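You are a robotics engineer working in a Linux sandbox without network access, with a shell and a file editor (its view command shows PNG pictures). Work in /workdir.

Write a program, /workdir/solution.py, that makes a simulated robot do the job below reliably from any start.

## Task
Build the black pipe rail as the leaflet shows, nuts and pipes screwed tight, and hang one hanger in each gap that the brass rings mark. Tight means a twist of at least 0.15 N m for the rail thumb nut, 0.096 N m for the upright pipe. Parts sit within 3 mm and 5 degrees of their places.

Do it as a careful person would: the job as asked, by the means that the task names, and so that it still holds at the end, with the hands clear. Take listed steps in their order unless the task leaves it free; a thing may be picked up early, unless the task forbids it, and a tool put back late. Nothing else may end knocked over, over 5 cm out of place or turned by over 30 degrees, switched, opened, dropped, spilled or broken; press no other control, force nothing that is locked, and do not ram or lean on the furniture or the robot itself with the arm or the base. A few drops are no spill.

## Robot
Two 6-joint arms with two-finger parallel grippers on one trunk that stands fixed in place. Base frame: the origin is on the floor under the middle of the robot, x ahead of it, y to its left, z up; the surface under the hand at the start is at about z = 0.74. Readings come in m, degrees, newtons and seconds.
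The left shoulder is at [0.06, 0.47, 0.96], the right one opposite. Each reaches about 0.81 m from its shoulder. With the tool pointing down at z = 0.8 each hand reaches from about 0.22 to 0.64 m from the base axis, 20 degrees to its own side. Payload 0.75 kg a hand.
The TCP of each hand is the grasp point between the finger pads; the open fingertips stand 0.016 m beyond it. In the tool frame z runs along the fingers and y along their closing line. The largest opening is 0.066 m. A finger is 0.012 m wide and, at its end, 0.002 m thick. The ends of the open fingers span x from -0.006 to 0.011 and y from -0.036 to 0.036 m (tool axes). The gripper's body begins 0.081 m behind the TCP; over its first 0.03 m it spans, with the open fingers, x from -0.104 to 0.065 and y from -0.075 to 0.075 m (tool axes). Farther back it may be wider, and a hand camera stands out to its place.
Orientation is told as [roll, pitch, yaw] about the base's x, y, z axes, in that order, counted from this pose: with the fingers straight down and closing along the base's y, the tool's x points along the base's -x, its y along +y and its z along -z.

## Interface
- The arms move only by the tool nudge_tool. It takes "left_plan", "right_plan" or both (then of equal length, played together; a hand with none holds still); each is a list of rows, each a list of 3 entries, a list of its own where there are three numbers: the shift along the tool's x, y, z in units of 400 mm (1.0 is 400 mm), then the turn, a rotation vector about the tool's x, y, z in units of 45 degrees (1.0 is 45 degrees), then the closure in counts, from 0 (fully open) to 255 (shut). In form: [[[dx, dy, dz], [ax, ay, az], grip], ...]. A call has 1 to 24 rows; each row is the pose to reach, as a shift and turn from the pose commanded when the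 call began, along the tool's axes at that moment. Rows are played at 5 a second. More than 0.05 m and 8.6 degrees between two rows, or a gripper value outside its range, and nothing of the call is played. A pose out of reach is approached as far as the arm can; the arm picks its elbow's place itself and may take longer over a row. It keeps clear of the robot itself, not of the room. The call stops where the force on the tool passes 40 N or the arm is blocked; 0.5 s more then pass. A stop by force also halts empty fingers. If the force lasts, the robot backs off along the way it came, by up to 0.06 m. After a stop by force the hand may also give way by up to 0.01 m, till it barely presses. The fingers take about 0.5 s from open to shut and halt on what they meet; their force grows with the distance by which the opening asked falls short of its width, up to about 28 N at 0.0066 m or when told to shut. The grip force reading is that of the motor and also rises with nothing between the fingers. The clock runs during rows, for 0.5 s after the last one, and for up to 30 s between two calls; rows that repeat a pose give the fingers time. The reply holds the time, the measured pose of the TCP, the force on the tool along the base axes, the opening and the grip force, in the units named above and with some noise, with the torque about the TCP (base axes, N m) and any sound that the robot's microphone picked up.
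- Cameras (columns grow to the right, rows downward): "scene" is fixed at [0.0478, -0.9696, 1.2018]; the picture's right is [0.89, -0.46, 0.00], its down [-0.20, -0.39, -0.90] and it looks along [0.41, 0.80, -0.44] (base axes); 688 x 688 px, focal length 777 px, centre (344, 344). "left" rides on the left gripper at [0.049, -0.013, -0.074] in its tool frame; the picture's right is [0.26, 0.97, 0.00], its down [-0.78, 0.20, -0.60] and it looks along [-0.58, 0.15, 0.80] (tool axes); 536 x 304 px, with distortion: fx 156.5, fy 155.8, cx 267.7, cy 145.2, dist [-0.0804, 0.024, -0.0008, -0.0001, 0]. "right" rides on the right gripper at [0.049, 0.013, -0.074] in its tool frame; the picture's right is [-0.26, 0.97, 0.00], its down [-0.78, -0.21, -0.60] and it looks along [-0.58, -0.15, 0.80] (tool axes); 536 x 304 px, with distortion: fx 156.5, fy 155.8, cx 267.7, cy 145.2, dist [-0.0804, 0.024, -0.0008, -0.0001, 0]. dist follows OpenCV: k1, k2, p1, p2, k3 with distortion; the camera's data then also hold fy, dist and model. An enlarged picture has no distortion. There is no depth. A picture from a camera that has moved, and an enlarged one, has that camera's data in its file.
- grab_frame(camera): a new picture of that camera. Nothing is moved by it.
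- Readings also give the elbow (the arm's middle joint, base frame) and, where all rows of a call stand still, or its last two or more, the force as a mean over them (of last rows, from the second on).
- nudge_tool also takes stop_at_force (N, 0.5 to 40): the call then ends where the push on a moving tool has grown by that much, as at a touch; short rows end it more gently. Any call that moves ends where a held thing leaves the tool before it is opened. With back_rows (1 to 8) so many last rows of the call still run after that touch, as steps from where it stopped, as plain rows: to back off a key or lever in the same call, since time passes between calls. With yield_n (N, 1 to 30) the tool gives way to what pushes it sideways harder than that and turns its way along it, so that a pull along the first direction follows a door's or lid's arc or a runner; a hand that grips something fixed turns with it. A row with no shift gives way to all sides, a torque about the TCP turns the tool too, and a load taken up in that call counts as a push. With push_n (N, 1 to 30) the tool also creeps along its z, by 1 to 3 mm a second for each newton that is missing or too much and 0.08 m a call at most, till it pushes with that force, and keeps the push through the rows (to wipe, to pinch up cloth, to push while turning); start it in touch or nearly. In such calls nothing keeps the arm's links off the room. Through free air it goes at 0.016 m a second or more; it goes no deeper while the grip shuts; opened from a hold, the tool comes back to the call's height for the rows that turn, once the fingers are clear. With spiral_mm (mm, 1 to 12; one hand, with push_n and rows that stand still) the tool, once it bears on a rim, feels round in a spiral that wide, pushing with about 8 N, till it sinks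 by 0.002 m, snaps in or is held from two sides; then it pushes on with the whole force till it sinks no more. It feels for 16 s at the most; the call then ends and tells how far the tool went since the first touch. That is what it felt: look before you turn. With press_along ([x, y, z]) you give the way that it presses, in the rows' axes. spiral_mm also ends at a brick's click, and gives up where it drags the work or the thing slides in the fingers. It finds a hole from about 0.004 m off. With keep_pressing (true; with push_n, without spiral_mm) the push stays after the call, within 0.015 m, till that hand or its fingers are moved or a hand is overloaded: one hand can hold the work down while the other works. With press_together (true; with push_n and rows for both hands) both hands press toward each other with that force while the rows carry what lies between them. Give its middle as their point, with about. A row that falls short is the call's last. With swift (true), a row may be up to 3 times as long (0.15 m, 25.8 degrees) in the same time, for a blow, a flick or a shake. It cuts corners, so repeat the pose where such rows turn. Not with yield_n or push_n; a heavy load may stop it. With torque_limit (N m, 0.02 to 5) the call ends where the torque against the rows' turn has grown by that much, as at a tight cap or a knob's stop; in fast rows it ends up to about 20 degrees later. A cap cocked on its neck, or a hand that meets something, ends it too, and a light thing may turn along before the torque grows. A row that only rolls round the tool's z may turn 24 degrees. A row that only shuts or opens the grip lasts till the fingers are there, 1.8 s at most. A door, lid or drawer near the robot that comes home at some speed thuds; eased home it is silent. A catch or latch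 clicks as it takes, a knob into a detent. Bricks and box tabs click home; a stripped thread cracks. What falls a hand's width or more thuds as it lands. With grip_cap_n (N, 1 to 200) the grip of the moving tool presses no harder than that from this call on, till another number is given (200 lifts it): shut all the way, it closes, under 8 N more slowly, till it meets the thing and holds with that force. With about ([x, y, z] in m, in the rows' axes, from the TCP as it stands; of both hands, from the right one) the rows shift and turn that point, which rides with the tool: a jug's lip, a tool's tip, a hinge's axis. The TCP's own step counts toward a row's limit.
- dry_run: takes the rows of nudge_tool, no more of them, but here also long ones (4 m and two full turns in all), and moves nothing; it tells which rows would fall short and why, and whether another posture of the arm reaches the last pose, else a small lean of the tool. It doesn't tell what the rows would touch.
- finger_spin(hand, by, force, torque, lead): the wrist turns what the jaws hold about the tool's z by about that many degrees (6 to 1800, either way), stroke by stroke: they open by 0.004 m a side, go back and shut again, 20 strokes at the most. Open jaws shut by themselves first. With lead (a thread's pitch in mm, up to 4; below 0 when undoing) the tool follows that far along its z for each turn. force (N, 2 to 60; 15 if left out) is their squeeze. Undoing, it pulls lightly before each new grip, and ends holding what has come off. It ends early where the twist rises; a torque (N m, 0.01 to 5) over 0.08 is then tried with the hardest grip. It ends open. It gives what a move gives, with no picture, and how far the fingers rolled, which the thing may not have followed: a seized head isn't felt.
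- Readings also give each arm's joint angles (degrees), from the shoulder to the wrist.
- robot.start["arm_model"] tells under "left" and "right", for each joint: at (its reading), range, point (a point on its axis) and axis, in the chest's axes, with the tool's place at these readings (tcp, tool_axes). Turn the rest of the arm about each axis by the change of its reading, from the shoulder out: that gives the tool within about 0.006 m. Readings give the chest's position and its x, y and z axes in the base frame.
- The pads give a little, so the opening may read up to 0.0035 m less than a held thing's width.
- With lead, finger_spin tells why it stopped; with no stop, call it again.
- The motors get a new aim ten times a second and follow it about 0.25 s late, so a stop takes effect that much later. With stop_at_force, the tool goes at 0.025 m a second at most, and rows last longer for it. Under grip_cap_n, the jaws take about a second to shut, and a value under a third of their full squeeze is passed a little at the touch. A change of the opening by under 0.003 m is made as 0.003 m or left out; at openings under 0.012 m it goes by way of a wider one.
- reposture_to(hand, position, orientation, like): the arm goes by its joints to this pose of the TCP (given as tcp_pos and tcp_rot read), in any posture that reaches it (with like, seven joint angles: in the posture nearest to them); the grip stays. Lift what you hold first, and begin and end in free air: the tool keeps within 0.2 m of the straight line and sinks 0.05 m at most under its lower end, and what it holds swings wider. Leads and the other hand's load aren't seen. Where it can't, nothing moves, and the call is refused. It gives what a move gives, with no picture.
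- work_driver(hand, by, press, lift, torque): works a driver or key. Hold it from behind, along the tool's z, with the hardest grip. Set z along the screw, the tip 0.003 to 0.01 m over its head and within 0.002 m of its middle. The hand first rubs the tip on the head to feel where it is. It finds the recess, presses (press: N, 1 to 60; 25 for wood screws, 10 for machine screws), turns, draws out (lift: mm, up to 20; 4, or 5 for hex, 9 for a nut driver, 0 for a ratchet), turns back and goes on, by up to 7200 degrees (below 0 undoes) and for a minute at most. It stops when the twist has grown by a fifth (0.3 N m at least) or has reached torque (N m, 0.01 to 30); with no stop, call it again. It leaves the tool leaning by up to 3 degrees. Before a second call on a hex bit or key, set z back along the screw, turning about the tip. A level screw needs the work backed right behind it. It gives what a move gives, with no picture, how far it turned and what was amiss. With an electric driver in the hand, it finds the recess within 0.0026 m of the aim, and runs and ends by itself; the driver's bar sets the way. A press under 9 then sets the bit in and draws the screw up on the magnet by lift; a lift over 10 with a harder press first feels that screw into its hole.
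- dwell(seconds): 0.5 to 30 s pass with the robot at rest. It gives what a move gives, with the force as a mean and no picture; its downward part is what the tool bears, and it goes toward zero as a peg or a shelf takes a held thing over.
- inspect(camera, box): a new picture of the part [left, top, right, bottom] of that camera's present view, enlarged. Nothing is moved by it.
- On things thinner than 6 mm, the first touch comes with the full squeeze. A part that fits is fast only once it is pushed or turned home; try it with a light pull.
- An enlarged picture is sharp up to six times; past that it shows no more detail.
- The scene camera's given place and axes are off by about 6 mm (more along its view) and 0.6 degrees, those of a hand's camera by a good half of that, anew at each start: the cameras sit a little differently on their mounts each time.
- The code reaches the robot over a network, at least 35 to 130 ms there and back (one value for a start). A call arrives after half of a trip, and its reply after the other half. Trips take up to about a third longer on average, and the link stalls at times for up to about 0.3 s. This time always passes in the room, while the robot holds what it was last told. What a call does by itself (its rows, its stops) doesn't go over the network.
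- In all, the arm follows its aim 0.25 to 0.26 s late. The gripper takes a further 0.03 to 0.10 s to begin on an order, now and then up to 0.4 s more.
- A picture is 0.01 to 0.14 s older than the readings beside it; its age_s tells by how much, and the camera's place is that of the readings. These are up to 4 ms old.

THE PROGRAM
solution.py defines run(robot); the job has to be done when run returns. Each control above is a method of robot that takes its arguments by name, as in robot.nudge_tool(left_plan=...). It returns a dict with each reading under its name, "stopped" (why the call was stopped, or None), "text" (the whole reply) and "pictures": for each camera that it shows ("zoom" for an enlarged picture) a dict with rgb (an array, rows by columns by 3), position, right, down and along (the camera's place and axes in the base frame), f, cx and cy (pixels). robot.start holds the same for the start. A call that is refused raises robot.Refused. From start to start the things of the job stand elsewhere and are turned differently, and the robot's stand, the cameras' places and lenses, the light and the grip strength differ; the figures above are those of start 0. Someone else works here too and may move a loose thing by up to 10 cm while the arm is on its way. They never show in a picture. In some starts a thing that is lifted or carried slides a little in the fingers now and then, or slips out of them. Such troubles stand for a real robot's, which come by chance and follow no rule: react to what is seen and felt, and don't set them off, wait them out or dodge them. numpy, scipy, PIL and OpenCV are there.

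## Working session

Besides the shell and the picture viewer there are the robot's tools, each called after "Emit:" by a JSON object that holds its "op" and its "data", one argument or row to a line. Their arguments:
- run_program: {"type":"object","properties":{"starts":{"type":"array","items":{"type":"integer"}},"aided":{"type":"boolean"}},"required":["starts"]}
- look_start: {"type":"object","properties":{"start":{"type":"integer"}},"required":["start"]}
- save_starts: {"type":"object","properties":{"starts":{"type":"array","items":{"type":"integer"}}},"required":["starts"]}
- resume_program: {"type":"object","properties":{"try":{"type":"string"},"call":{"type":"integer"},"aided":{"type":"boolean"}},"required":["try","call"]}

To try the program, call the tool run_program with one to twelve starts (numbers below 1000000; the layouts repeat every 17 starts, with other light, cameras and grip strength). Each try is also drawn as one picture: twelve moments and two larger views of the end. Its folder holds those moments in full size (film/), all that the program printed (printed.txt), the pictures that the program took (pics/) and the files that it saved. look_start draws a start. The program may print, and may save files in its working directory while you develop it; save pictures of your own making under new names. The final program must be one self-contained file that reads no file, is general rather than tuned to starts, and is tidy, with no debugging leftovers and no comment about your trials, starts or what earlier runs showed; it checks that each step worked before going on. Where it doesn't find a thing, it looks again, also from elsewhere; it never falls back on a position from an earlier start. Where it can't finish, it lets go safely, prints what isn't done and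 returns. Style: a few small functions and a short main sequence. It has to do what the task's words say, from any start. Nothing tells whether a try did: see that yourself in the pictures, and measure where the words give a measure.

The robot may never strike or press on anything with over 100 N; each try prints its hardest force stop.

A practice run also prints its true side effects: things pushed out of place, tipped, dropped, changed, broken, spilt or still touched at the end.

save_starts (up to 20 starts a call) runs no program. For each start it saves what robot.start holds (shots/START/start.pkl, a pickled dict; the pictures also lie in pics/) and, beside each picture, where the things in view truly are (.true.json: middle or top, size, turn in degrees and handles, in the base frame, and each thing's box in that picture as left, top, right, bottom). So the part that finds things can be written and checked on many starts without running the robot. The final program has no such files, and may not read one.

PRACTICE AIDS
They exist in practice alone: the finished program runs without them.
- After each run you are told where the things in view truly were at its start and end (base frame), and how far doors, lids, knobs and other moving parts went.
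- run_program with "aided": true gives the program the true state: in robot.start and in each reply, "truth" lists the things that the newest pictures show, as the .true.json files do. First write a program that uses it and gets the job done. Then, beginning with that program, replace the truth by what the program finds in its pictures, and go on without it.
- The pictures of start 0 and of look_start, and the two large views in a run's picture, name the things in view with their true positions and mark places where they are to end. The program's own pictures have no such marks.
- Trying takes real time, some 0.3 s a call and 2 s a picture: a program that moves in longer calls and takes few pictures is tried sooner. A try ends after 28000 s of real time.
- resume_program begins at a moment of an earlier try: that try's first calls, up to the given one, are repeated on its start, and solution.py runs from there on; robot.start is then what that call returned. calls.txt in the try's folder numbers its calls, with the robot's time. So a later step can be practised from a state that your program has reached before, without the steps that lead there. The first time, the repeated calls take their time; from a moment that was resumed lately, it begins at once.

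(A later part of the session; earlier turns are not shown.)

```bash
cd /workdir/dev; cat left.py; cat main.py; cat go.py
```

```text
from task import *

# ---------------------------------------------------------------- the left hand's work, watched by the right camera

REST = {"left": hand_pose(0.3, 0.3, 1.05), "right": hand_pose(0.3, -0.5, 1.05)}
LOOKOUTS = [(0.38, 0.22, -90), (0.44, 0.30, -90), (0.34, 0.14, -90), (0.36, 0.24, 0), (0.46, 0.16, 0)]
RAIL_PLACE = pose(z=143 * MM)
GAPS = 0.081, 0.048, 0.016, -0.016, -0.048, -0.081
THROAT = [(-54, 58), (-42, 62), (-36, 63.5), (-30, 65), (-24, 67), (-19, 69.5), (-14, 72.5), (-9.5, 75.3), (-6, 78), (-3.5, 81), (-1.5, 84.5)]
HIGH = 1.0


def backed(tool, mm):
    return tool @ pose(z=-mm * MM)


def calibrate_left(job):
    job.right.travel(REST["right"], 1.05)
    job.across = calibrate(job.left, job.built, job.base, 0.22, 40) @ inv(job.base)


def find_rail(arm):
    for x, y, yaw in LOOKOUTS:
        arm.travel(hand_pose(x, y, 1.02, yaw, -5), 1.02)
        for guess in spots(arm.look(), RAIL_LOOK, (AREA[..., 0] > 0.24) & (AREA[..., 1] > 0)):
            T, share = sight(arm, RAIL, guess, 20, turns=(-2, 0, 2))
            print('rail',(T[:3,3]*1e3).round(1),'%.1f %.2f'%(yaw_of(T),share))  #D
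            if share > RAIL_LOOK.least:
                return T
    raise Trouble("the rail is not to be seen")


def find_hanger(arm):
    """The first of the hangers that stand in the row."""
    for x, y, yaw in LOOKOUTS:
        arm.travel(hand_pose(x, y, 1.02, yaw, -5), 1.02)
        middle = pose(0.39, 0.17, TRAY, yaw=90)
        picture = arm.look(apply(middle, [(0.14 * i, 0.2 * j, 0) for i in (1, -1) for j in (1, -1)]))
        T, share = fit([picture], HANGER, search([picture], HANGER, middle, (110, 220, 0), range(-9, 10, 3), 1.5), 4)
        row = [fit([picture], HANGER, T @ pose(y=0.034 * k), 8, spread=(5, 3, 1, 1, 0.5, 1)) for k in range(5, -1, -1)]
        print('row',(T[:3,3]*1e3).round(1),'%.2f'%share,np.round([s for _,s in row],2))  #D
        SEEN(arm,picture,HANGER,T,share)  #D
        if share > 0.52:
            return next((other for other, share in row if share > 0.56), T)
    raise Trouble("no hanger is to be seen")


def take_left(arm, name, T, hand, width):
    """Closes in along the fingers, grips and lifts."""
    arm.move(backed(T @ hand, 32), 10 * MM)
    if not arm.trace([backed(T @ hand, mm) for mm in (25, 18, 12, 6, 0)]):
        raise Trouble("the left hand is held up")
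    seize(arm, name, T, hand, width)
    print('  lifted',arm.gap,arm.force)  #D


def fetch_rail(arm):
    T, hand = find_rail(arm), pose(0.018, 0, 0.028, roll=-55) @ DOWN @ pose(z=-7 * MM)
    arm.grip(27)
    arm.travel(backed(level(T) @ hand, 45), HIGH)
    T0=T  #D
    T, share = sight(arm, RAIL, T, 8, spread=(2, 3, 3, 1, 0.5, 1))
    print('  near',R(T0,T),'%.2f'%share)  #D
    if share < 0.4:
        raise Trouble("the rail is no longer where it was")
    take_left(arm, "rail", T, hand, 16.5)


def hanger_grip(arm, T):
    """The tool's pose on the hanger at T, and the twist of both that keeps the hand off the robot's body."""
    for lean in 0, 6, 12:
        for tilt in 54, 48, 42:
            tips = hand_pose(-1 * MM, 0, 45 * MM, 180, tilt)
            hand, twist = tips @ pose(-3 * MM, 0, -16 * MM), tips @ pose(roll=lean) @ inv(tips)
            tool = pose(-5 * MM) @ T @ twist @ hand
            if all(arm.angles_for(above(tool, mm) @ pose(yaw=-4)) is not None for mm in (-3, 40)) and arm.clears_body(tool):
                print('  grip',tilt,lean) if lean or tilt<54 else 0  #D
                return hand, twist
    raise Trouble("the left hand does not get to the hanger")


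def fetch_hanger(job):
    arm, T = job.left, find_hanger(job.left) if job.next_hanger is None else job.next_hanger
    job.next_hanger = None
    hand, twist = hanger_grip(arm, T)
    arm.grip(18)
    for aside, span, spread in (pose(0.02, 0.06, 0.03), 8, (5, 2, 2, 1, 0.5, 1)), (pose(), 3, (0.5, 2, 1, 1, 0.3, 1)):
        arm.travel(backed(T @ aside @ twist @ hand, 45), 0.85 + 3 * aside[2, 3])
        T0=T  #D
        T, share = sight(arm, HANGER, T, span, spread=spread)
        print('  side',R(T0,T),'%.2f'%share)  #D
        if share < 0.4:
            raise Trouble("the hanger is no longer where it was")
    take_left(arm, "hanger", T @ twist, hand, 4.5)
    job.next_hanger = level(T) @ pose(y=-0.034)


def ends_of(shape, lowest):
    points = shape.points()
    return [points[(end * points[:, 0] > 0.08) & (points[:, 2] > lowest)] for end in (1, -1)]


def watch_from(job, x, azimuth, tilt, details):
    """Aims the right camera at the rail's place, x along it, and learns the base's pose from there."""
    view = job.base @ hand_pose(0, 0, 0, azimuth, tilt)
    eye = apply(job.base, (x, 0, 0.157)) - 0.26 * view[:3, :3] @ unit(np.array([-0.18, 0, 1]))
    view[:3, 3] += eye - (view @ job.right.mount)[:3, 3]
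    job.right.travel(job.right.drawn_in(view), HIGH)
    T, share = sight(job.right, job.built, job.base, 8, details, spread=(3, 3, 2, 0.02, 0.02, 0.5))
    print('  watch',R(job.base,T),'%.2f'%share)  #D
    if share < 0.4:
        raise Trouble("the base is not where it was")
    job.base = level(T)


def watched(job, shape, spread, details=None):
    """Learns how the load truly sits in the left hand. Tells whether it was seen."""
    arm = job.left
    arm.settle()
    if not holding(arm):
        raise Trouble("the part has left the hand")
    hand = inv(job.across) @ arm.tool
    screen = (fingers(arm.gap).at(hand) + job.built.at(job.base)).at(inv(job.right.tool))
    T, share = sight(job.right, shape, hand @ arm.load.held, 8, details, screen, turns=np.arange(-14, 15), spread=spread,
                     pivot=hand @ pose(z=10 * MM, roll=90))
    print('  watched',R(hand@arm.load.held,T),'%.2f'%share,'at',R(job.base,T))  #D
    if share > 0.4:
        arm.load = arm.load._replace(held=inv(hand) @ T)
    return share > 0.4


def left_goal(job, place):
    return tool_for(job.left, job.across @ job.base @ place)


def off_place(job, place):
    """The pose of the left hand's load as seen from a place."""
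    return inv(job.across @ job.base @ place) @ job.left.tool @ job.left.load.held


def rail_at(job):
    """How far the rail is shifted and turned off its place, or None if it is not there."""
    watch_from(job, 0, 80, 25, ends_of(job.built, 0.03))
    T, share = sight(job.right, RAIL, job.base @ RAIL_PLACE, 4, ends_of(RAIL, -1), spread=(1, 1, 2, 8, 1, 0.5))
    print('rail sits',R(job.base@RAIL_PLACE,T),'%.2f'%share)  #D
    return to_vector(inv(job.base @ RAIL_PLACE) @ T) if share > 0.4 else None


def put_rail(job):
    arm, view = job.left, (RAIL, (3, 3, 2, 1, 3, 3), ends_of(RAIL, -1))
    if not holding(arm):
        fetch_rail(arm)
    watch_from(job, 0, 80, 25, ends_of(job.built, 0.1))
    for _ in range(5):
        arm.travel(left_goal(job, above(RAIL_PLACE, 38)), HIGH)
        if not watched(job, *view):
            raise Trouble("the rail is not seen in the hand")
        arm.arrive(left_goal(job, above(RAIL_PLACE, 19)), (0.8, 2.5, 0.4))
        watched(job, *view)
        lower(arm, left_goal(job, above(RAIL_PLACE, 1)), 11)
        watched(job, *view)
        if apply(off_place(job, RAIL_PLACE), [(POST, 0, 0), (-POST, 0, 0)])[:, 2].max() < 6 * MM:
            arm.load = None
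            arm.grip(50, leading=0)
            return arm.move(backed(arm.tool, 55), 10 * MM)
        arm.move(above(arm.tool, 25), 8 * MM)
    raise Trouble("the rail does not go onto the pipes")


def fit_rail(job):
    if not job.retrying or holding(job.left) or rail_at(job) is None:
        put_rail(job)
    straighten_rail(job)
    job.built += RAIL.at(RAIL_PLACE)


def straighten_rail(job):
    """The rail can jam aslant on the pipes; a pinch at an elbow sets it upright."""
    arm = job.right
    for end in (-1, -1, 1, -1):
        off = rail_at(job)
        if off is None:
            raise Trouble("the rail is not on the pipes")
        if abs(off[2]) < 2.5 * MM and abs(off[3]) < 3 * DEG:
            return
        hold = job.base @ pose(end * 0.119) @ RAIL_PLACE @ pinch(21, 0, -3)
        arm.grip(50)
        arm.travel(above(hold, 30), HIGH)
        arm.arrive(hold)
        arm.grip(0)
        let_go(arm, OPEN, 50)
    raise Trouble("the rail does not stand upright")


def hooked(x, ahead, up, lean=0):
    """A hanger's place at x along the rail, with the rail's middle at these mm of its outline."""
    return RAIL_PLACE @ pose(x, 0, 28 * MM, pitch=lean, yaw=90) @ pose(-ahead * MM, 0, -up * MM)


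def threading(job, x):
    """The hanger's places on its way over the rail, leaning as far as the elbow and the wrist need to stay bent."""
    def path(lean):
        return [hooked(x + ahead * MM / 5, ahead, up, lean) for ahead, up in THROAT]

    def ease(lean):
        first, last = (job.left.angles_for(left_goal(job, path(lean)[k])) for k in (0, -1))
        return -np.inf if first is None or last is None else min(last[2] - 42, 2 * (first[4] - 12), 0) - 0.3 * abs(lean)
    lean=max(range(-10, 21, 5), key=ease); print('  lean',lean,round(ease(lean),1))  #D
    return path(max(range(-10, 21, 5), key=ease))


def hook_over(job, x):
    """Threads the held hanger over the rail, or draws it back out. Tells whether it is over."""
    arm, view = job.left, (HANGER, (4, 4, 1, 1, 1, 4))
    arm.travel(left_goal(job, threading(job, x)[0]), 0.96)
    if not watched(job, *view):
        raise Trouble("the hanger is not seen in the hand")
    path = threading(job, x)
    for stretch in path[:5], path[5:]:
        arm.trace([left_goal(job, place) for place in stretch])
        watched(job, *view)
    ahead, aside, up = apply(inv(off_place(job, RAIL_PLACE)), (x, 0, 28 * MM)) / MM
    if ahead > -6 and up > 77 and abs(aside) < 8:
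        return True
    arm.trace([left_goal(job, place) for place in path[-3::-1]])
    return False


def watch_gap(job, x):
    points = job.built.points()
    watch_from(job, x, 40, 50, [points[(points[:, 2] > 0.1) & (points[:, 0] > x - 0.05)]])


def hanger_in(job, x):
    """The pose on the base of the hanger that hangs in the gap at x, or None."""
    job.right.robot.dwell(seconds=2)
    T, share = sight(job.right, HANGER, job.base @ hooked(x, 0, 91), 10, load=job.screen())
    print('hung',R(job.base@hooked(x,0,91),T),'%.2f'%share)  #D
    return inv(job.base) @ T if share > 0.4 else None


def hang(job, x):
    arm, T = job.left, None
    if job.retrying and not holding(arm):
        watch_gap(job, x)
        T = hanger_in(job, x)
    if T is None:
        if not holding(arm):
            fetch_hanger(job)
        watch_gap(job, x)
        if not any(hook_over(job, x) for _ in range(4)):
            raise Trouble("the hanger does not go over the rail")
        arm.load = None
        arm.grip(18)
        arm.move(pose(*0.055 * job.base[:3, 1]) @ arm.tool, 10 * MM)
        T = hanger_in(job, x)
    if T is None:
        raise Trouble("the hanger does not hang")
    job.built += Shape(solids=HANGER.at(T).solids)
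from left import *

# ---------------------------------------------------------------- the whole job


def calibrate_right(job):
    job.left.move(REST["left"])
    job.base = calibrate(job.right, BASE, find_base(job.right, BASE, job.base))
    look_round(job)


def withdraw(arm):
    """Frees the hand from the work and takes it to its rest, with its load if it has one."""
    if not holding(arm):
        arm.grip(arm.gap / MM + 10, leading=0)
        ways = [arm.drawn_in(T) for T in (backed(arm.tool, 45), above(arm.tool, 45))]
        arm.move(next((T for T in ways if arm.angles_for(T) is not None), arm.tool), 15 * MM)
    arm.travel(REST[arm.side], 1.05)
    if not arm.load:
        arm.grip(OPEN)


def put_back(arm):
    arm.travel(above(arm.load.home, 30), 1.05)
    arm.arrive(above(arm.load.home, 20), (1, 2, 2))
    lower(arm, arm.load.home)
    arm.load = None


def recover(job, afresh):
    """Takes stock after a step has failed; to begin afresh, the hands put their loads back."""
    for arm in job.left, job.right:
        if holding(arm) and afresh:
            put_back(arm)
        withdraw(arm)
    if not job.right.load:
        job.base, job.next_hanger = find_base(job.right, job.built, job.base), None
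        if job.needed and job.clutter is not None:
            look_round(job)


def attempt(job, step, *details):
    """Tries a step several times. Tells whether it worked."""
    for k in range(6):
        job.retrying = k > 0
        try:
            if job.retrying:
                recover(job, k > 1)
            step(job, *details)
            return True
        except (Trouble, job.right.robot.Refused) as trouble:
            print("Trouble:", trouble)
    return False


def clear_hands(job):
    for arm in job.left, job.right:
        if holding(arm):
            put_back(arm)
        withdraw(arm)


ENDS = POST, -POST
STEPS = [("finding the base", calibrate_right),
         ("sliding the base within the right hand's reach", slide_to_right_hand),
         *[("a flange", fit_part, "flange", pose(x, 0, SEAT)) for x in ENDS],
         *[("a thumb nut", fit_part, "nut", pose(x, y, SEAT + 5 * MM)) for x in ENDS for y in (STUD, -STUD)],
         *[("a pipe", fit_part, "pipe", pose(x, 0, SEAT + 6 * MM)) for x in ENDS],
         *[("a collar", fit_part, "collar", pose(x, 0, SEAT + 17 * MM)) for x in ENDS],
         ("the brace", fit_part, "brace", pose(z=SEAT + 37 * MM)),
         ("sliding the base within the left hand's reach", slide_to_left_hand),
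         ("finding the base with the left camera", calibrate_left),
         ("the top rail", fit_rail),
         *[("a hanger", hang, x) for x in GAPS],
         ("the last check of the top rail", straighten_rail)]


def run(robot):
    job, steps = Job(robot), list(STEPS)
    while steps and attempt(job, *steps[0][1:]):
        steps.pop(0)
    try:
        clear_hands(job)
    except (Trouble, robot.Refused) as trouble:
        print("The hands are not clear:", trouble)
    print("Not done: " + ", ".join(step[0] for step in steps) if steps else "Done.")
from exp import wrap, say
from rec import keep, restore
import main
from main import *
def go(robot,run=None,k=0,last=99,tries=3):
    if run: job=restore(robot,run,'%02d'%(k-1)); job.right.note(robot.start); job.left.note(robot.start)
    else: job=Job(robot)
    for i in range(k,min(last+1,len(STEPS))):
        name,f,*args=STEPS[i]; print('>>',i,name)
        for n in range(tries):
            job.retrying=n>0
            try:
                if n: recover(job,n>1)
                f(job,*args); break
            except (Trouble,robot.Refused) as e:
                import traceback
                print('TROUBLE call',robot.n,repr(e),' < '.join(f.name for f in traceback.extract_tb(e.__traceback__)[:0:-1]))
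        else: print('FAILED',i,name); return
        keep(job,'%02d'%i)
    if last>=len(STEPS)-1: clear_hands(job)
    print('DONE')


def inject(counts):
    """dev: lets loads fall in mid-carry"""
    import task
    real=task.carry; counts=Counter(counts); import os; rng=np.random.default_rng(int(os.getcwd().split('start')[-1]))
    def carry(job,goal):
        a=job.right; name=a.load.name
        if counts[name]>0 and a.load.held[2,2]<-.9 and job.anchor is not None and norm((goal-a.tool)[:2,3])>.1:
            counts[name]-=1; move=a.move; share=rng.uniform(.2,.8)
            def broken(g,step=30*MM):
                if norm((g-a.tool)[:2,3])<.08: return move(g,step)
                path=a.path_to(g,step); a.move=move; k=int(len(path)*share); a.follow(path[:k+1]); a.closure=60; a.follow(path[k+1:k+3]); print('INJECTED',name,(a.tool[:3,3]*1e3).round()); raise Trouble('dropped')
            a.move=broken
        try: return real(job,goal)
        finally: a.__dict__.pop('move',None)
    task.carry=carry


def drops(robot,n=4):
    """dev: after the slide, drops small parts in awkward places and fetches them again"""
    import os,traceback; no=int(os.getcwd().split('start')[-1]); rng=np.random.default_rng(no); job=Job(robot); a=job.right
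    def tried(f,*args,tries=4):
        for k in range(tries):
            try:
                if k: recover(job,k>1)
                f(job,*args); return True
            except (Trouble,robot.Refused) as e: print('TROUBLE call',robot.n,repr(e),' < '.join(f.name for f in traceback.extract_tb(e.__traceback__)[:0:-1]))
    for i in range(4):
        print('>>',i)
        if not tried(*STEPS[i][1:]): print('FAILED',i); return
        keep(job,'%02d'%i)
    for i in range(n):
        name='collar' if i==2 else 'nut'
        if not tried(fetch,name): print('FAILED fetch'); return
        side=np.sign(apply(inv(job.base),(0.4,-0.6,0))[1]); spot=apply(job.base,(rng.uniform(-.09,.08),side*rng.uniform(.05,.115),0))
        yaw=rng.uniform(-60,60); tilt=rng.choice([-1,1])*rng.uniform(25,55); h=rng.uniform(.03,.07)
        G=hand_pose(*spot[:2],.775+h,yaw,tilt)
        if a.angles_for(G) is None or not a.clears_body(G): G=hand_pose(*spot[:2],.775+h,yaw,abs(tilt))
        try: carry(job,G)
        except Trouble as e: print(e)
        a.load=None; a.grip(40); print('>> DROP',i,name,(a.tool[:3,3]*1e3).round(),'base',job.base[:2,3].round(3)); recover(job,False)
        for k in range(3):
            fallen=[(m,T) for m,T in job.things if not upright(T)]
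            if not fallen and not job.missing(): break
            # only the dropped one counts as loose
            loose=job.loose
            def only(m): 
                L=Job.loose(job,m); F=[T for T in L if not upright(T)]
                return F or ([] if m in job.missing() else L)
            job.loose=only
            ok=tried(fetch,name); del job.loose
            if not ok: print('LOST',i); return
            print('STOOD',i,robot.n); set_down(job)
        keep(job,'d%d'%i)
    print('DONE')


def brace_trials(robot,run,errors):
    """dev: enters the brace with deliberate errors at the near end, swings it in, lifts it off again"""
    import task
    job=restore(robot,run,'11'); arm=job.right; arm.note(robot.start); job.left.note(robot.start); job.bumps=[]
    fetch(job,'brace'); place=turned_to_suit(job,pose(z=SEAT+37*MM),(0,180)); real=task.refit_base
    for n,(near,far) in enumerate(errors):
        def wrong(job,pictures,place):
            real(job,pictures,place); print('  singles',[R(job.base@pose(e*POST),level(fit([p],job.built,job.base,2,(0,),(5,5,.01,.01,.01,.01))[0])@pose(e*POST))[:2].tolist() for p,e in zip(pictures,(1,-1,1,1))])
            job.base=job.base@pose(y=(near+far)/2*MM,yaw=(far-near)/250/DEG)
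        task.refit_base=wrong; print('>> trial',near,far,'call',robot.n)
        enter(job,place,BRACE_VIEWS); in_hand(arm); print('  depths',depths(job,place).round(1))
        for turn in SWINGS:
            if depths(job,place).min()>3.5 or depths(job,place).max()<3.5: break
            swing_in(job,place,turn); in_hand(arm); print('  depths',depths(job,place).round(1),'hand pitch %.0f'%(np.arcsin(arm.tool[0,2])/DEG))
        for k in range(8):
            if depths(job,place).max()<-5: break
            start=arm.tool; t0=np.ptp(depths(job,place)); arm.move(above(start,12),3*MM); in_hand(arm); print('  lift',depths(job,place).round(1),R(job.base@place,arm.tool@arm.load.held)[[0,1,5]])
            if np.ptp(depths(job,place))>t0+10:
                arm.move(pose(*turned(np.array([1.2*MM,0]),137*k))@start,3*MM); in_hand(arm); print('  back',depths(job,place).round(1))
        else: print('STUCK'); return
        if abs(arm.load.held[2,0])>.2:
            print('regrip'); put_back(arm); withdraw(arm); look_round(job); fetch(job,'brace')
```

```bash
cd /workdir/dev; cat task.py
```

```text
from drag import *

# ---------------------------------------------------------------- taking and placing with the right hand; heights are in mm

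SAFE = 0.97
PLATFORM = np.array([(0.19, y, z) for y in np.arange(-0.7, 0.7, 0.01) for z in (0.78, 0.83)])
BASE_TOP = np.array([(x, y, 0) for x in range(-164, 165, 8) for y in range(-64, 65, 8)]) * MM
SMALL = "nut", "collar"

# How a part is held: the fingertips' height on it and their offset, its width, the opening, and the hand's turns.
# How it goes in: its turns, its holes, the heights over its place of the rim and of letting go, and the twist that it needs.
Handling = namedtuple("Handling", "tips aside width opening grips turns holes rim lowest torque")
HANDLING = {"flange": Handling(7, -2.5, 27.5, 36, (0, 180), (0, 180), [(0, STUD, 0), (0, -STUD, 0)], 21, -1, 0),
            "nut": Handling(8, -1, 23, 36, ROUND, ROUND, [(0, 0, 0)], 16, 8, 0.15),
            "pipe": Handling(120, -2.5, 16.5, 54, ROUND, ROUND, [(0, 0, 0)], 11, 4, 0.096),
            "collar": Handling(8, -2.5, 24.5, 38, ROUND, ROUND, [(0, 0, 0)], 139, 45, 0),
            "brace": Handling(-6, 10, 43.5, 60, (0, 180), (0, 180), [(POST, 0, 0), (-POST, 0, 0)], 119, -1, 0)}
def R(a,b): return (to_vector(inv(a)@b)*np.repeat([1e3,1/DEG],3)).round(1)  #D


class Job:
    """The two arms and what is known of the work: the base's pose, what is built on it, and what lies about."""

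    def __init__(self, robot):
        self.right, self.left = Arm(robot, "right"), Arm(robot, "left")
        self.base, self.built = pose(0.42, -0.15, TABLE + BOARD, yaw=90), BASE
        self.needed = 2 * ["flange", "nut", "nut", "pipe", "collar"] + ["brace"]
        self.things, self.bumps, self.clutter, self.edge = [], [], None, None
        self.anchor, self.across, self.next_hanger, self.retrying = None, None, None, False

    def obstacles(self):
        loose = [apply(T, SHAPES[name].points()) for name, T in self.things]
        return np.concatenate(loose + [apply(self.base, np.r_[self.built.points(), BASE_TOP]), PLATFORM])

    def rims(self):
        """Points on the rims of the trays."""
        trays = cv2.morphologyEx(self.clutter, cv2.MORPH_OPEN, np.ones((21, 21)))
        return np.insert(AREA[trays > cv2.erode(trays, np.ones((3, 3)))], 2, TRAY_RIM, axis=1)

    def known(self):
        return join([self.built.at(self.base)] + [SHAPES[name].at(T) for name, T in self.things])

    def screen(self):
        """What is built, in the right tool's frame."""
        return self.built.at(inv(self.right.tool) @ self.base)

    def close_up(self, look, guess):
        name, rest, _ = look.parts[0]
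        return self.right.look(apply(guess @ rest, SHAPES[name].points()), 15 * MM, self.screen())

    def loose(self, name):
        return [T for thing, T in self.things if thing == name]

    def missing(self):
        return Counter(self.needed) - Counter(name for name, _ in self.things)

    def add(self, least, match, name, T):
        """Adds a part to the things if it matches well enough and is no piece of something known. Tells whether it matches."""
        SEEN(self.right,self.right.last,SHAPES[name],T,match if match<1.1 else match/1e3)  #D
        if match > least and not inside(self.known(), name, T):
            self.things = [thing for thing in self.things if not inside(SHAPES[name].at(T), *thing)] + [(name, T)]
        return match > least


def survey(job, turn):
    """Looks at all that the right hand can reach and adds the standing parts to the things. Gives the pictures."""
    arm, pictures = job.right, []
    for x, y, yaw in SURVEY:
        arm.travel(arm.drawn_in(hand_pose(x, y, 1.02, yaw + turn, -15)), 1.02)
        pictures.append(arm.look())
        for look in STANDING if job.needed else []:
            for guess in unknown_spots(pictures[-1], look, job.base, job.known):
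                job.add(look.least, *identify([job.close_up(look, guess)], look, guess))
    return pictures


def search_fallen(job, pictures):
    """Looks from two sides at each spot of the pictures that may be a missing part."""
    arm = job.right
    for look in FALLEN:
        tried = [(0, 0)]
        for guess in (guess for picture in pictures for guess in unknown_spots(picture, look, job.base, job.known)):
            names = {name for name, _, _ in look.parts} & set(job.missing())
            if not names:
                break
            if norm(tried - guess[:2, 3], axis=1).min() > 0.01:
                tried.append(guess[:2, 3])
                views = []
                for aside in -0.06, 0.06:
                    arm.travel(arm.drawn_in(hand_pose(max(guess[0, 3], 0.27), guess[1, 3] + aside, 0.98, 0, -4)), 0.98)
                    views.append(job.close_up(look, guess))
                if not job.add(look.least, *identify(views, look, guess)) and look.cue is brass:
                    job.add(200, *identify_tumbled(views, names, guess))


def look_round(job):
    """Finds the loose parts, from other sides too if some are missing."""
    job.things, pictures = [], []
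    for turn in 0, 40, -40:
        pictures += survey(job, turn)
        search_fallen(job, pictures[-len(SURVEY):])
        print('survey',' '.join('%s(%d,%d%s)'%(n[0],*T[:2,3]*1e3,' %.1f'%T[2,2] if T[2,2]<.98 else '') for n,T in sorted(job.things,key=lambda t:t[0])))  #D
        if not job.missing():
            break
    job.clutter, job.edge = clutter(pictures, job.base)


def pinch(tips, yaw, aside, tilt=0):
    """The tool's pose in a part's frame with the fingertips at this height, tilted about the pads."""
    return hand_pose(0, 0, (tips + 7) * MM, yaw, tilt) @ pose(aside * MM, 0, -9 * MM)


def best_of(arm, tools, opening, points, favour=0):
    """The index of the tool's pose that is within reach, clear of the points and the robot, and tilts and turns the wrist least."""
    hand = fingers(opening * MM) + PALM + CAMERA

    def merit(tool):
        if any(arm.angles_for(above(tool, mm)) is None for mm in (-3, 0, 40)):
            return -np.inf
        wrist = abs(arm.reaching(tool)[5])
        return min(hand.distance(apply(inv(tool), points)), 0.012) - 0.2 * tool[2, 2] - 2e-5 * wrist - 0.01 * (wrist > 165)
    for k in np.argsort(-np.array([merit(tool) for tool in tools]) - favour):
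        if arm.clears_body(tools[k]):
            return k
    raise Trouble("the hand does not get there")


def lower(arm, goal, push=9):
    """Steps straight down to the goal, or until something holds the hand up. Gives how many mm it fell short."""
    free, leading, owed = arm.force[2], np.array([0, 1, 1, 0, 1, 0]), 0
    left = (arm.tool[2, 3] - goal[2, 3]) / MM
    l0=left  #D
    while left > 0.5 and owed < push and arm.force[2] - free < push:
        aim = max(left - 3.5, -0.5)
        arm.step(above(goal, aim), leading)
        left, leading = (arm.tool[2, 3] - goal[2, 3]) / MM, 1
        owed = 0.9 * owed + left - aim
    print('  lower %.1f left %.1f owed %.1f dF %.1f'%(l0,left,owed,arm.force[2]-free),arm.miss(goal).round(1))  #D
    return left


def holding(arm):
    """Whether the hand still holds its load."""
    if arm.load and abs(arm.gap / MM - arm.load.width) > 3:
        arm.load = None
    return bool(arm.load)


def seize(arm, name, T, hand, width):
    """Shuts the fingers on the part at T, which they centre, and lifts it. The hand is the tool's intended pose on the part."""
    off = to_vector(inv(T @ hand) @ arm.tool) * (1, 0, 1, 0, 1, 0)
    gap = arm.grip(0)
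    arm.load = Load(name, inv(hand @ from_vector(off)), gap if 0.55 * width < gap < 1.25 * width else width, arm.tool)
    arm.move(above(arm.tool, 40), 10 * MM)
    if not holding(arm):
        raise Trouble(f"the {name} is not in the hand")


def let_go(arm, opening, rise):
    arm.load = None
    arm.grip(opening, leading=0)
    arm.move(arm.drawn_in(above(arm.tool, rise)), 15 * MM)


def upright(T):
    return T[2, 2] > 0.7


def grip_point(name, T):
    """A level pose at the point of the part where the pads go. Its x runs toward the top of a part that has fallen."""
    if not upright(T):
        return pose(*middle_of(name, T), yaw=np.arctan2(T[1, 2], T[0, 2]) / DEG)
    lowest = (TRAY_RIM if name in SMALL else TRAY) - T[2, 3]
    return pose(*apply(T, (0, 0, max(HANDLING[name].tips * MM, lowest) + 7 * MM)), yaw=yaw_of(T))


def grips(name, T, turning):
    """The tool's poses about the grip point, and how much each is favoured. For turning a part, the hand leans toward its top."""
    how, lies = HANDLING[name], abs(T[2, 2]) < 0.7
    yaws = how.grips if upright(T) or name in SMALL else (0, 180)
    ways = [(yaw, tilt, -0.006 * lies * abs(np.sin(2 * yaw * DEG))) for yaw in yaws for tilt in (0, 12, -12, 22, -22, 35, -35)]
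    if turning:
        for yaw in ROUND if not lies else [0] if name == "nut" else [0, 180]:
            ways += [(yaw, -35, 0.046), (yaw + 180, 35, 0.046)]
    return [pinch(-7, yaw, how.aside, tilt) for yaw, tilt, _ in ways], [favour for _, _, favour in ways]


def reach_for(job, name, seen):
    """Lowers the open fingers round a part. Gives its pose, the tool's pose on it, and the mm by which the hand fell short."""
    arm, how, shape, point = job.right, HANDLING[name], SHAPES[name], grip_point(name, seen)
    hands, favour = grips(name, seen, not upright(seen) and aboard(job.base, seen))
    gap, rims = (how.opening, []) if upright(seen) else (how.width + 7, [job.rims()])
    hand = hands[best_of(arm, [point @ hand for hand in hands], gap, np.vstack([job.obstacles(), *job.bumps, *rims]), favour)]
    over = (apply(seen, shape.points())[:, 2].max() - point[2, 3]) / MM + 9
    arm.grip(how.opening)
    arm.travel(above(point @ hand, over + 25), SAFE)
    turns = (0,) if abs(seen[2, 2]) > 0.7 and how.grips is ROUND else (-4, 0, 4)
    T, share = sight(arm, shape, seen, load=job.screen(), turns=turns, spread=(5, 5, 3, 2, 2, 4), pivot=point)
    print('take',name,(T[:3,3]*1e3).round(1),R(seen,T),'%.2f'%share,'tilt %.0f'%(np.arccos(-.99999*hand[2,2])/DEG),'' if upright(T) else 'yaw %.0f'%yaw_of(hand@DOWN))  #D
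    if share < 0.45 and (upright(seen) or name not in SMALL):
        raise Trouble(f"the {name} is no longer where it was")
    T = T if share >= 0.45 else seen
    goal = grip_point(name, T) @ hand
    arm.arrive(above(goal, over), (1, 2, 1))
    short = lower(arm, goal)
    job.bumps.append(apply(arm.tool, [(0.003, side * arm.gap / 2, 0.016) for side in (1, -1)]))
    if short > 3:
        arm.grip(how.width + 4, leading=0)
        short = lower(arm, goal, 6)
    return T, goal, short


def take(job, name, seen):
    """Picks up the part that was seen at this pose. Where the fingers land on something, it tries from other sides."""
    arm = job.right
    job.things = [thing for thing in job.things if thing[1] is not seen]
    for allowed in (6, 7, 9, 12) if name in SMALL else (6, 9):
        T, goal, short = reach_for(job, name, seen)
        if short < allowed:
            break
        let_go(arm, HANDLING[name].width + 6, 50)
    else:
        raise Trouble(f"the fingers do not get round the {name}")
    if upright(T):
        T = grip_point(name, T) @ pose(z=-norm((grip_point(name, T) - T)[:3, 3]))
    elif name != "nut" and T[:3, 2] @ arm.tool[:3, 2] > 0:
        T = T @ pose(z=SHAPES[name].points()[:, 2].max(), roll=180)
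    seize(arm, name, T, inv(T) @ goal, HANDLING[name].width)
    job.bumps = []


def in_hand(arm):
    """Learns how the load truly sits in the hand; it may have slid, swung or turned between the pads."""
    if not holding(arm):
        raise Trouble("the part has left the hand")
    shape = SHAPES[arm.load.name]
    points = apply(arm.load.held, shape.points())
    points = points[points[:, 0] < 0.04]
    far = norm(points, axis=1)
    details = [points] if far.max() < 0.08 else [points[far < 0.05], points[far > far.max() - 0.04]]
    pictures = [arm.look(apply(arm.tool, some), 8 * MM) for some in details]
    T, share, pads = None, -1, arm.tool @ pose(z=12 * MM, roll=90)
    for span, swing, enough in (6, 1, 0.75), ((5, 24, 0), 1, 0.45), (6, 3, 0):
        turns = swing * np.linspace(-12, 12, 2 * swing * int(far.max() / 0.006) + 1)
        found = fit(pictures, shape, arm.tool @ arm.load.held, span, turns, (2, 2, 1, 0.5, 1, 2), pads)
        T, share = found if found[1] > share + 0.08 else (T, share)
        if share > enough:
            break
    if arm.load.name == "flange":
        turned_to, more = fit(pictures, shape, T, 0, range(-24, 25, 2), (1, 1, 1, 1, 1, 2))
        print('   flange',R(T,turned_to)[5],'%.2f %.2f'%(share,more))  #D
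        T = turned_to if more > share + 0.04 else T
    for k,p in enumerate(pictures): SEEN(arm,p,shape,T,share,k+1-len(pictures))  #D
    d=R(arm.tool @ arm.load.held,T); (abs(d).max()>.8 or share<.6) and print('  inhand',d,'%.2f'%share,arm.gap)  #D
    if share > 0.35:
        arm.load = arm.load._replace(held=inv(arm.tool) @ T)


def tool_for(arm, T):
    """The tool's pose that has the load at T."""
    return T @ inv(arm.load.held)


def carry(job, goal):
    """Takes the load to the tool's goal, no higher than it takes for it and the hand to clear what stands near the way."""
    arm, points, heights = job.right, job.obstacles(), []
    off = cdist(points[:, :2], np.linspace(arm.tool[:2, 3], goal[:2, 3], 30)).min(1)
    for body in apply(arm.load.held, SHAPES[arm.load.name].points()), [(-0.104, 0, -0.081), (0.075, 0, -0.062)]:
        swept = np.concatenate([body @ T[:3, :3].T for T in (arm.tool, goal)])
        near = off < norm(swept[:, :2], axis=1).max() + 0.04
        heights.append(points[near, 2].max(initial=0.785) - swept[:, 2].min() + 0.02)
    arm.travel(goal, max(heights))


def turned_to_suit(job, place, turns):
    """The place on the base, turned in the way that suits the loaded hand best."""
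    arm, how = job.right, HANDLING[job.right.load.name]
    places = [place @ pose(yaw=yaw) for yaw in turns]
    tools = [tool_for(arm, above(job.base @ T, how.lowest * (place[2, 3] > 0.01))) for T in places]
    return places[best_of(arm, tools, how.opening, job.obstacles())]


def set_down(job):
    """Sets the load on a free spot of the base: as near to upright as the hand can lean there, else lying across it."""
    in_hand(job.right)
    arm, (name, held, _, home), points = job.right, job.right.load, job.obstacles()
    up, lean = held[:3, 2] if abs(held[2, 2]) > 0.5 else home[2, :3], 42 if name in SMALL else 65
    tools = [hand_pose(0, 0, 0, yaw, np.clip(np.arctan2(-up[0], -up[2]) / DEG, -lean, lean)) for yaw in ROUND]
    tools = [tool for tool in tools if abs((tool @ held)[:3, 2] @ job.base[:3, 0]) < 0.25]
    spots = apply(job.base, [(x, y, 0) for x in (0, -0.05, 0.05) for y in (-0.03, 0.03)])
    spot = spots[cdist(spots[:, :2], points[:, :2]).min(1).round(3).argmax()]
    bodies = [apply(tool @ held, SHAPES[name].points()) for tool in tools]
    tools = [pose(*spot - (*body[:, :2].mean(0), body[:, 2].min())) @ tool for body, tool in zip(bodies, tools)]
    inward = [0.01 * (tool @ held)[:2, 2] @ unit(arm.pivots[0, :2] - spot[:2]) for tool in tools]
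    goal = tools[best_of(arm, tools, HANDLING[name].opening, points, inward)]
    carry(job, above(goal, 25))
    arm.arrive(above(goal, 6), (3, 2, 2))
    lower(arm, above(goal, -2), 6)
    let_go(arm, HANDLING[name].opening, 45)
    look_round(job)


def fetch(job, name):
    """Takes a loose part from above. One that has fallen or stands awkwardly is brought onto the base and stood up there first."""
    for _ in range(6):
        fallen = [(other, T) for other, T in job.things if other in SMALL and not upright(T)]
        things = [(name, T) for T in job.loose(name)] or fallen
        if not things:
            break
        take(job, *max(things, key=lambda thing: 2 * upright(thing[1]) + aboard(job.base, thing[1]) + thing[1][1, 3]))
        if job.right.load.name == name and job.right.load.held[2, 2] < -0.97:
            return
        set_down(job)
    raise Trouble(f"no standing {name} is to be seen")


# ---------------------------------------------------------------- sliding the base to where the arms reach it

def hindrances(job):
    """The clutter, in which small parts count little: they can ride on the base."""
    job.clutter[beyond_box(cells_in(job.base), 0.34, 0.14) < 0] = 0
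    cells = job.clutter.copy()
    for name, T in job.things:
        if name in SMALL:
            cells[norm(cells_in(T), axis=-1) < 0.02] *= 0.1
    return cells


def in_the_way(job, path):
    """The small parts that the base would meet along the path, or that would roll off it."""
    return [(name, T) for name, T in job.things
            if name in SMALL and not (upright(T) and aboard(job.base, T)) and any(aboard(base, T, 0.025) for base in path)]


def slide(job, handles, misplaced):
    """Pulls the base by the handles until it is placed well enough."""
    arm, reach = job.right, 0.58
    for _ in range(20):
        plan = plan_slide(hindrances(job), job.base, handles.points, arm.pivots[0, :2], reach, misplaced)
        print('base',job.base[:2,3].round(3),round(yaw_of(job.base)),'off %.3f'%misplaced(np.array([[*job.base[:2,3],yaw_of(job.base)]]))[0],'plan',''.join(str(norm(handles.points-m[:2],axis=1).argmin()) for m in plan))  #D
        if not len(plan):
            return
        path = first_pull(job.base, plan, handles.trail)
        if in_the_way(job, path):
            take(job, *max(in_the_way(job, path), key=lambda thing: aboard(job.base, thing[1])))
            set_down(job)
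            continue
        if not pull(arm, handles.holds(arm, path, plan[0, :2]), handles.opening):
            reach = max(reach - 0.015, 0.535)
        before, job.base = job.base, find_base(arm, job.built, path[-1])
        job.things = [(name, job.base @ inv(before) @ T if aboard(before, T) else T) for name, T in job.things]
    raise Trouble("the base does not come to its place")


def slide_to_right_hand(job):
    slide(job, STUDS, lambda places: overreach(places, job.right, [(POST, 0), (-POST, 0)], 0.545, (-3, 22), job.edge))
    job.base = job.anchor = job.base @ pose(yaw=180 * (job.base[0, 0] < 0))


def slide_to_left_hand(job):
    wrists = [(0.081, 0.174), (-0.081, 0.174)]
    look_round(job)
    slide(job, BRACE_ENDS, lambda places: overreach(places, job.left, wrists, 0.565, (8, 25), job.edge))


# ---------------------------------------------------------------- building with the right hand

VIEWS = [(-0.04, 0.04), (-0.04, -0.06)], [(0, 0)]
BRACE_VIEWS = (0.01, 0, 0, 0, 0, 90), (-0.06, 0.14), (-0.06, -0.11)
SWINGS = [0.45, -0.45, 0.85, -0.85, 0, 1.2, -1.2]


def pictures_of_ends(job, screen):
    """Pictures of the end or ends of the work that the right camera faces; the screen, in the tool's frame, hides some of it."""
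    arm, points = job.right, job.built.points()
    x = apply(inv(job.base) @ arm.tool, (-0.05, 0, 0))[0]
    return [arm.look(apply(job.base, points[end * points[:, 0] > 0.08]), 15 * MM, screen) for end in (1, -1) if end * x > -0.03]


def refit_base(job, pictures, place):
    """Learns the base's pose anew from pictures taken near the place."""
    for span, turns in (10, (-2, 0, 2)), (35, range(-9, 10, 3)):
        T, share = fit(pictures, job.built, job.base, span, turns, (5, 5, 1.5, 0.2, 0.2, 2), job.base @ place)
        for k,p in enumerate(pictures): SEEN(job.right,p,job.built,T,share,k+1-len(pictures))  #D
        d=R(job.base@place,T@place); (abs(d).max()>1 or share<.6) and print('  post',d,'%.2f'%share)  #D
        if share > 0.55:
            break
    if share < 0.45:
        raise Trouble("the base is not where it was")
    job.base = level(T)


def depths(job, place):
    """How far each hole of the held part is past its rim."""
    arm, how = job.right, HANDLING[job.right.load.name]
    off = inv(job.base @ place) @ arm.tool @ arm.load.held
    over = norm(off[:2, 3]) < (20 if arm.load.name == "brace" else 4.5) * MM
    return np.where(over, how.rim - apply(off, how.holes)[:, 2] / MM, -np.inf)


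def enter(job, place, views):
    """Looks at the place from these sides, then brings the held part a little way past the rim; on the rim, it feels for the hole."""
    arm, name = job.right, job.right.load.name
    rim, pictures = HANDLING[name].rim, []
    for aside in views:
        view = arm.drawn_in(tool_for(arm, above(job.base @ place, rim + 25)) @ pose(*aside))
        arm.move(view) if pictures else carry(job, view)
        pictures += pictures_of_ends(job, SHAPES[name].at(arm.load.held))
    in_hand(arm)
    refit_base(job, pictures, place)
    arm.arrive(tool_for(arm, above(job.base @ place, rim + 1.5)))
    print('  at',R(job.base@place,arm.tool@arm.load.held))  #D
    if lower(arm, tool_for(arm, above(job.base @ place, rim - 7))) > 3.5 and name not in ("pipe", "brace"):
        arm.play([arm.angles + arm.slack] * 2, may_stop=True, push_n=8, spiral_mm=4)
        refit_base(job, pictures_of_ends(job, SHAPES[name].at(arm.load.held)), place)
        print('  spiral',R(job.base@place,arm.tool@arm.load.held),arm.force)  #D


def swing_in(job, place, turn):
    """With one hole of the brace on its pipe, swings the other end by some degrees and presses it down."""
    arm = job.right
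    T = arm.tool @ arm.load.held
    pivot = pose(*apply(T, (np.copysign(POST, -T[2, 0]), 0, 0)))
    T = pivot @ pose(yaw=yaw_of(job.base @ place) - yaw_of(T) + turn) @ inv(pivot) @ T
    for goal in T, above(level(T), -0.4):
        arm.move(tool_for(arm, goal), 4 * MM)
        arm.step(tool_for(arm, goal))
        print('  swing',turn,R(job.base@place,arm.tool@arm.load.held))  #D


def sink(job, place, jams):
    """Levels and lowers the part that has entered. Where it jams, it is eased up, to go on along another line."""
    arm = job.right
    goal = above(job.base @ place, HANDLING[arm.load.name].lowest)
    if jams:
        goal[:2, 3] += turned(np.array([0.7 * MM * (jams > 1), 0]), 137 * jams)
    else:
        goal[:2, 3] = (arm.tool @ arm.load.held)[:2, 3]
    if lower(arm, tool_for(arm, goal)) > 3.5:
        arm.move(above(arm.tool, 14), 5 * MM)
        arm.move(above(arm.tool, -4), 5 * MM)


def put(job, name, place):
    """Fetches a part, unless it is in the hand, and lowers it to its place. Gives the pose at which it is held there."""
    arm, how = job.right, HANDLING[name]
    if not holding(arm):
        fetch(job, name)
    place, jams, swings = turned_to_suit(job, place, how.turns), 0, SWINGS * (name == "brace")
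    for k in range(10 + len(swings)):
        least, most = np.sort(depths(job, place))[[0, -1]]
        if least > (3.5 if most < 14 else 6):
            sink(job, place, jams)
            jams += 1
        elif most > 3.5 and swings:
            swing_in(job, place, swings.pop(0))
        else:
            enter(job, place, BRACE_VIEWS if name == "brace" else VIEWS[k % 2])
        in_hand(arm)
        print('  in',R(job.base@place,arm.tool@arm.load.held))  #D
        if depths(job, place).min() > min(how.rim - how.lowest - 3.5, 40 if jams > 5 else np.inf):
            return level(arm.tool @ arm.load.held)
    raise Trouble(f"the {name} does not go in")


def regrip(arm, name, T, wrist):
    """Lets go of the part near T, turns the wrist back above it, and takes it anew on the wrist's axis. Gives its pose."""
    how = HANDLING[name]
    let_go(arm, how.opening, 24)
    arm.roll(wrist - arm.reaching(level(arm.tool @ DOWN) @ DOWN, arm.angles)[5], torque_limit=0.4)
    T, share = sight(arm, SHAPES[name], T, 7, spread=(1.5, 1.5, 2, 0.5, 0.5, 0.1))
    if share < 0.5:
        raise Trouble(f"the {name} is not where it was left")
    goal = pose(*T[:3, 3], yaw=yaw_of(arm.tool @ DOWN)) @ pinch(max(how.tips, 16), 0, 0)
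    arm.arrive(goal, (0.9, 1.1, 1))
    print('  regrip %.2f'%share,arm.miss(goal).round(1),end='')  #D
    if abs(arm.grip(0) - how.width) > 3:
        raise Trouble(f"the fingers missed the {name}")
    return level(T)


def wring(arm, steps):
    """Turns on in small steps while the fingers slip, but not till they walk off. Gives the second highest twist."""
    arm.step(above(arm.tool, -1), leading=0)
    start, gap, twists = arm.tool[:2, 3], arm.gap, []
    while len(twists) < 2 or len(twists) < steps and norm(arm.tool[:2, 3] - start) < 2 * MM and arm.gap > gap - 1 * MM:
        arm.roll(6)
        twists.append(arm.twist)
    print(twists,end='')  #D
    return sorted(twists)[-2]


def screw(job, name, T, place):
    """Turns the part at T in, stroke by stroke, until it takes well over its twist. Nuts are drawn toward where the base should stay."""
    arm, running, peaks, wrist = job.right, [], [], -165
    T[2, 3] = min(T[2, 3], (job.base @ place)[2, 3] + THREAD)
    for _ in range(24):
        T = regrip(arm, name, T, wrist)
        print((inv(job.base@place)@T)[:3,3].round(4)*1e3,end=' ')  #D
        if not peaks:
            drift = (T - job.anchor @ place)[:2, 3] * (name == "nut" and len(running) > 0)
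            arm.step(pose(*-unit(drift) * min(norm(drift), 4 * MM), -2 * MM) @ arm.tool, leading=0)
        if peaks or arm.roll(120 - arm.angles[5], 14, torque_limit=0.06):
            peak = wring(arm, 4 if peaks else 6) - np.mean(running + [0.13])
            peaks = peaks + [peak] if peak > 0.05 else []
        else:
            running.append(arm.twist)
            print('free',arm.twist,end='')  #D
        print()  #D
        T[:2, 3] = arm.tool[:2, 3]
        if len(peaks) > 3 or len(peaks) > 1 and max(peaks) > 1.3 * HANDLING[name].torque:
            return
        crosswise = arm.angles[5] + yaw_of(inv(job.base) @ arm.tool @ DOWN) - 105
        wrist = (crosswise + 165) % 180 - 165 if peaks else -165
    raise Trouble(f"the {name} does not get tight")


def part_at(job, name, place):
    """Looks from above for a part on its place. Gives its pose, or None."""
    arm = job.right
    refit_base(job, pictures_of_ends(job, SHAPES[name].at(inv(arm.tool) @ job.base @ place)), place)
    T, share = sight(arm, SHAPES[name], job.base @ place, 4, load=job.screen(), spread=(1, 1, 3, 3, 3, 2))
    print(name,R(job.base@place,T),'%.2f'%share,'drift',R(job.anchor,job.base)[[0,1,5]])  #D
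    return T if share > 0.45 else None


def seated(job, place, T):
    off = to_vector(inv(job.base @ place) @ T)
    return norm(off[:2]) < 3 * MM and abs(off[2]) < 4 * MM and norm(off[3:5]) < 5 * DEG


def fit_part(job, name, place):
    """Puts a part on its place on the base, screws it tight if it has a thread, and checks it."""
    arm, how, T = job.right, HANDLING[name], None
    clear = max(how.rim - how.lowest - how.tips + 15, 45)
    elsewhere = [T for T in job.loose(name) if norm((T - job.base @ place)[:2, 3]) > 0.015]
    if not holding(arm) and len(elsewhere) < job.needed.count(name):
        views = [above(job.base @ place @ pinch(how.tips, yaw, 0), how.lowest + clear) for yaw in how.grips]
        arm.travel(views[best_of(arm, views, OPEN, job.obstacles())], SAFE)
        T = part_at(job, name, place)
    if T is not None:
        job.things = [thing for thing in job.things if norm(thing[1][:2, 3] - T[:2, 3]) > 0.015]
        if not how.torque and not seated(job, place, T):
            take(job, name, T)
    if T is None or arm.load:
        T = put(job, name, place)
    if how.torque:
        screw(job, name, T, place)
    let_go(arm, how.width + 5 if name == "flange" else how.opening, clear)
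    T = part_at(job, name, place)
    if T is None or not seated(job, place, T):
        raise Trouble(f"the {name} does not sit on its place")
    job.built += SHAPES[name].at(place)
    job.needed.remove(name)
```

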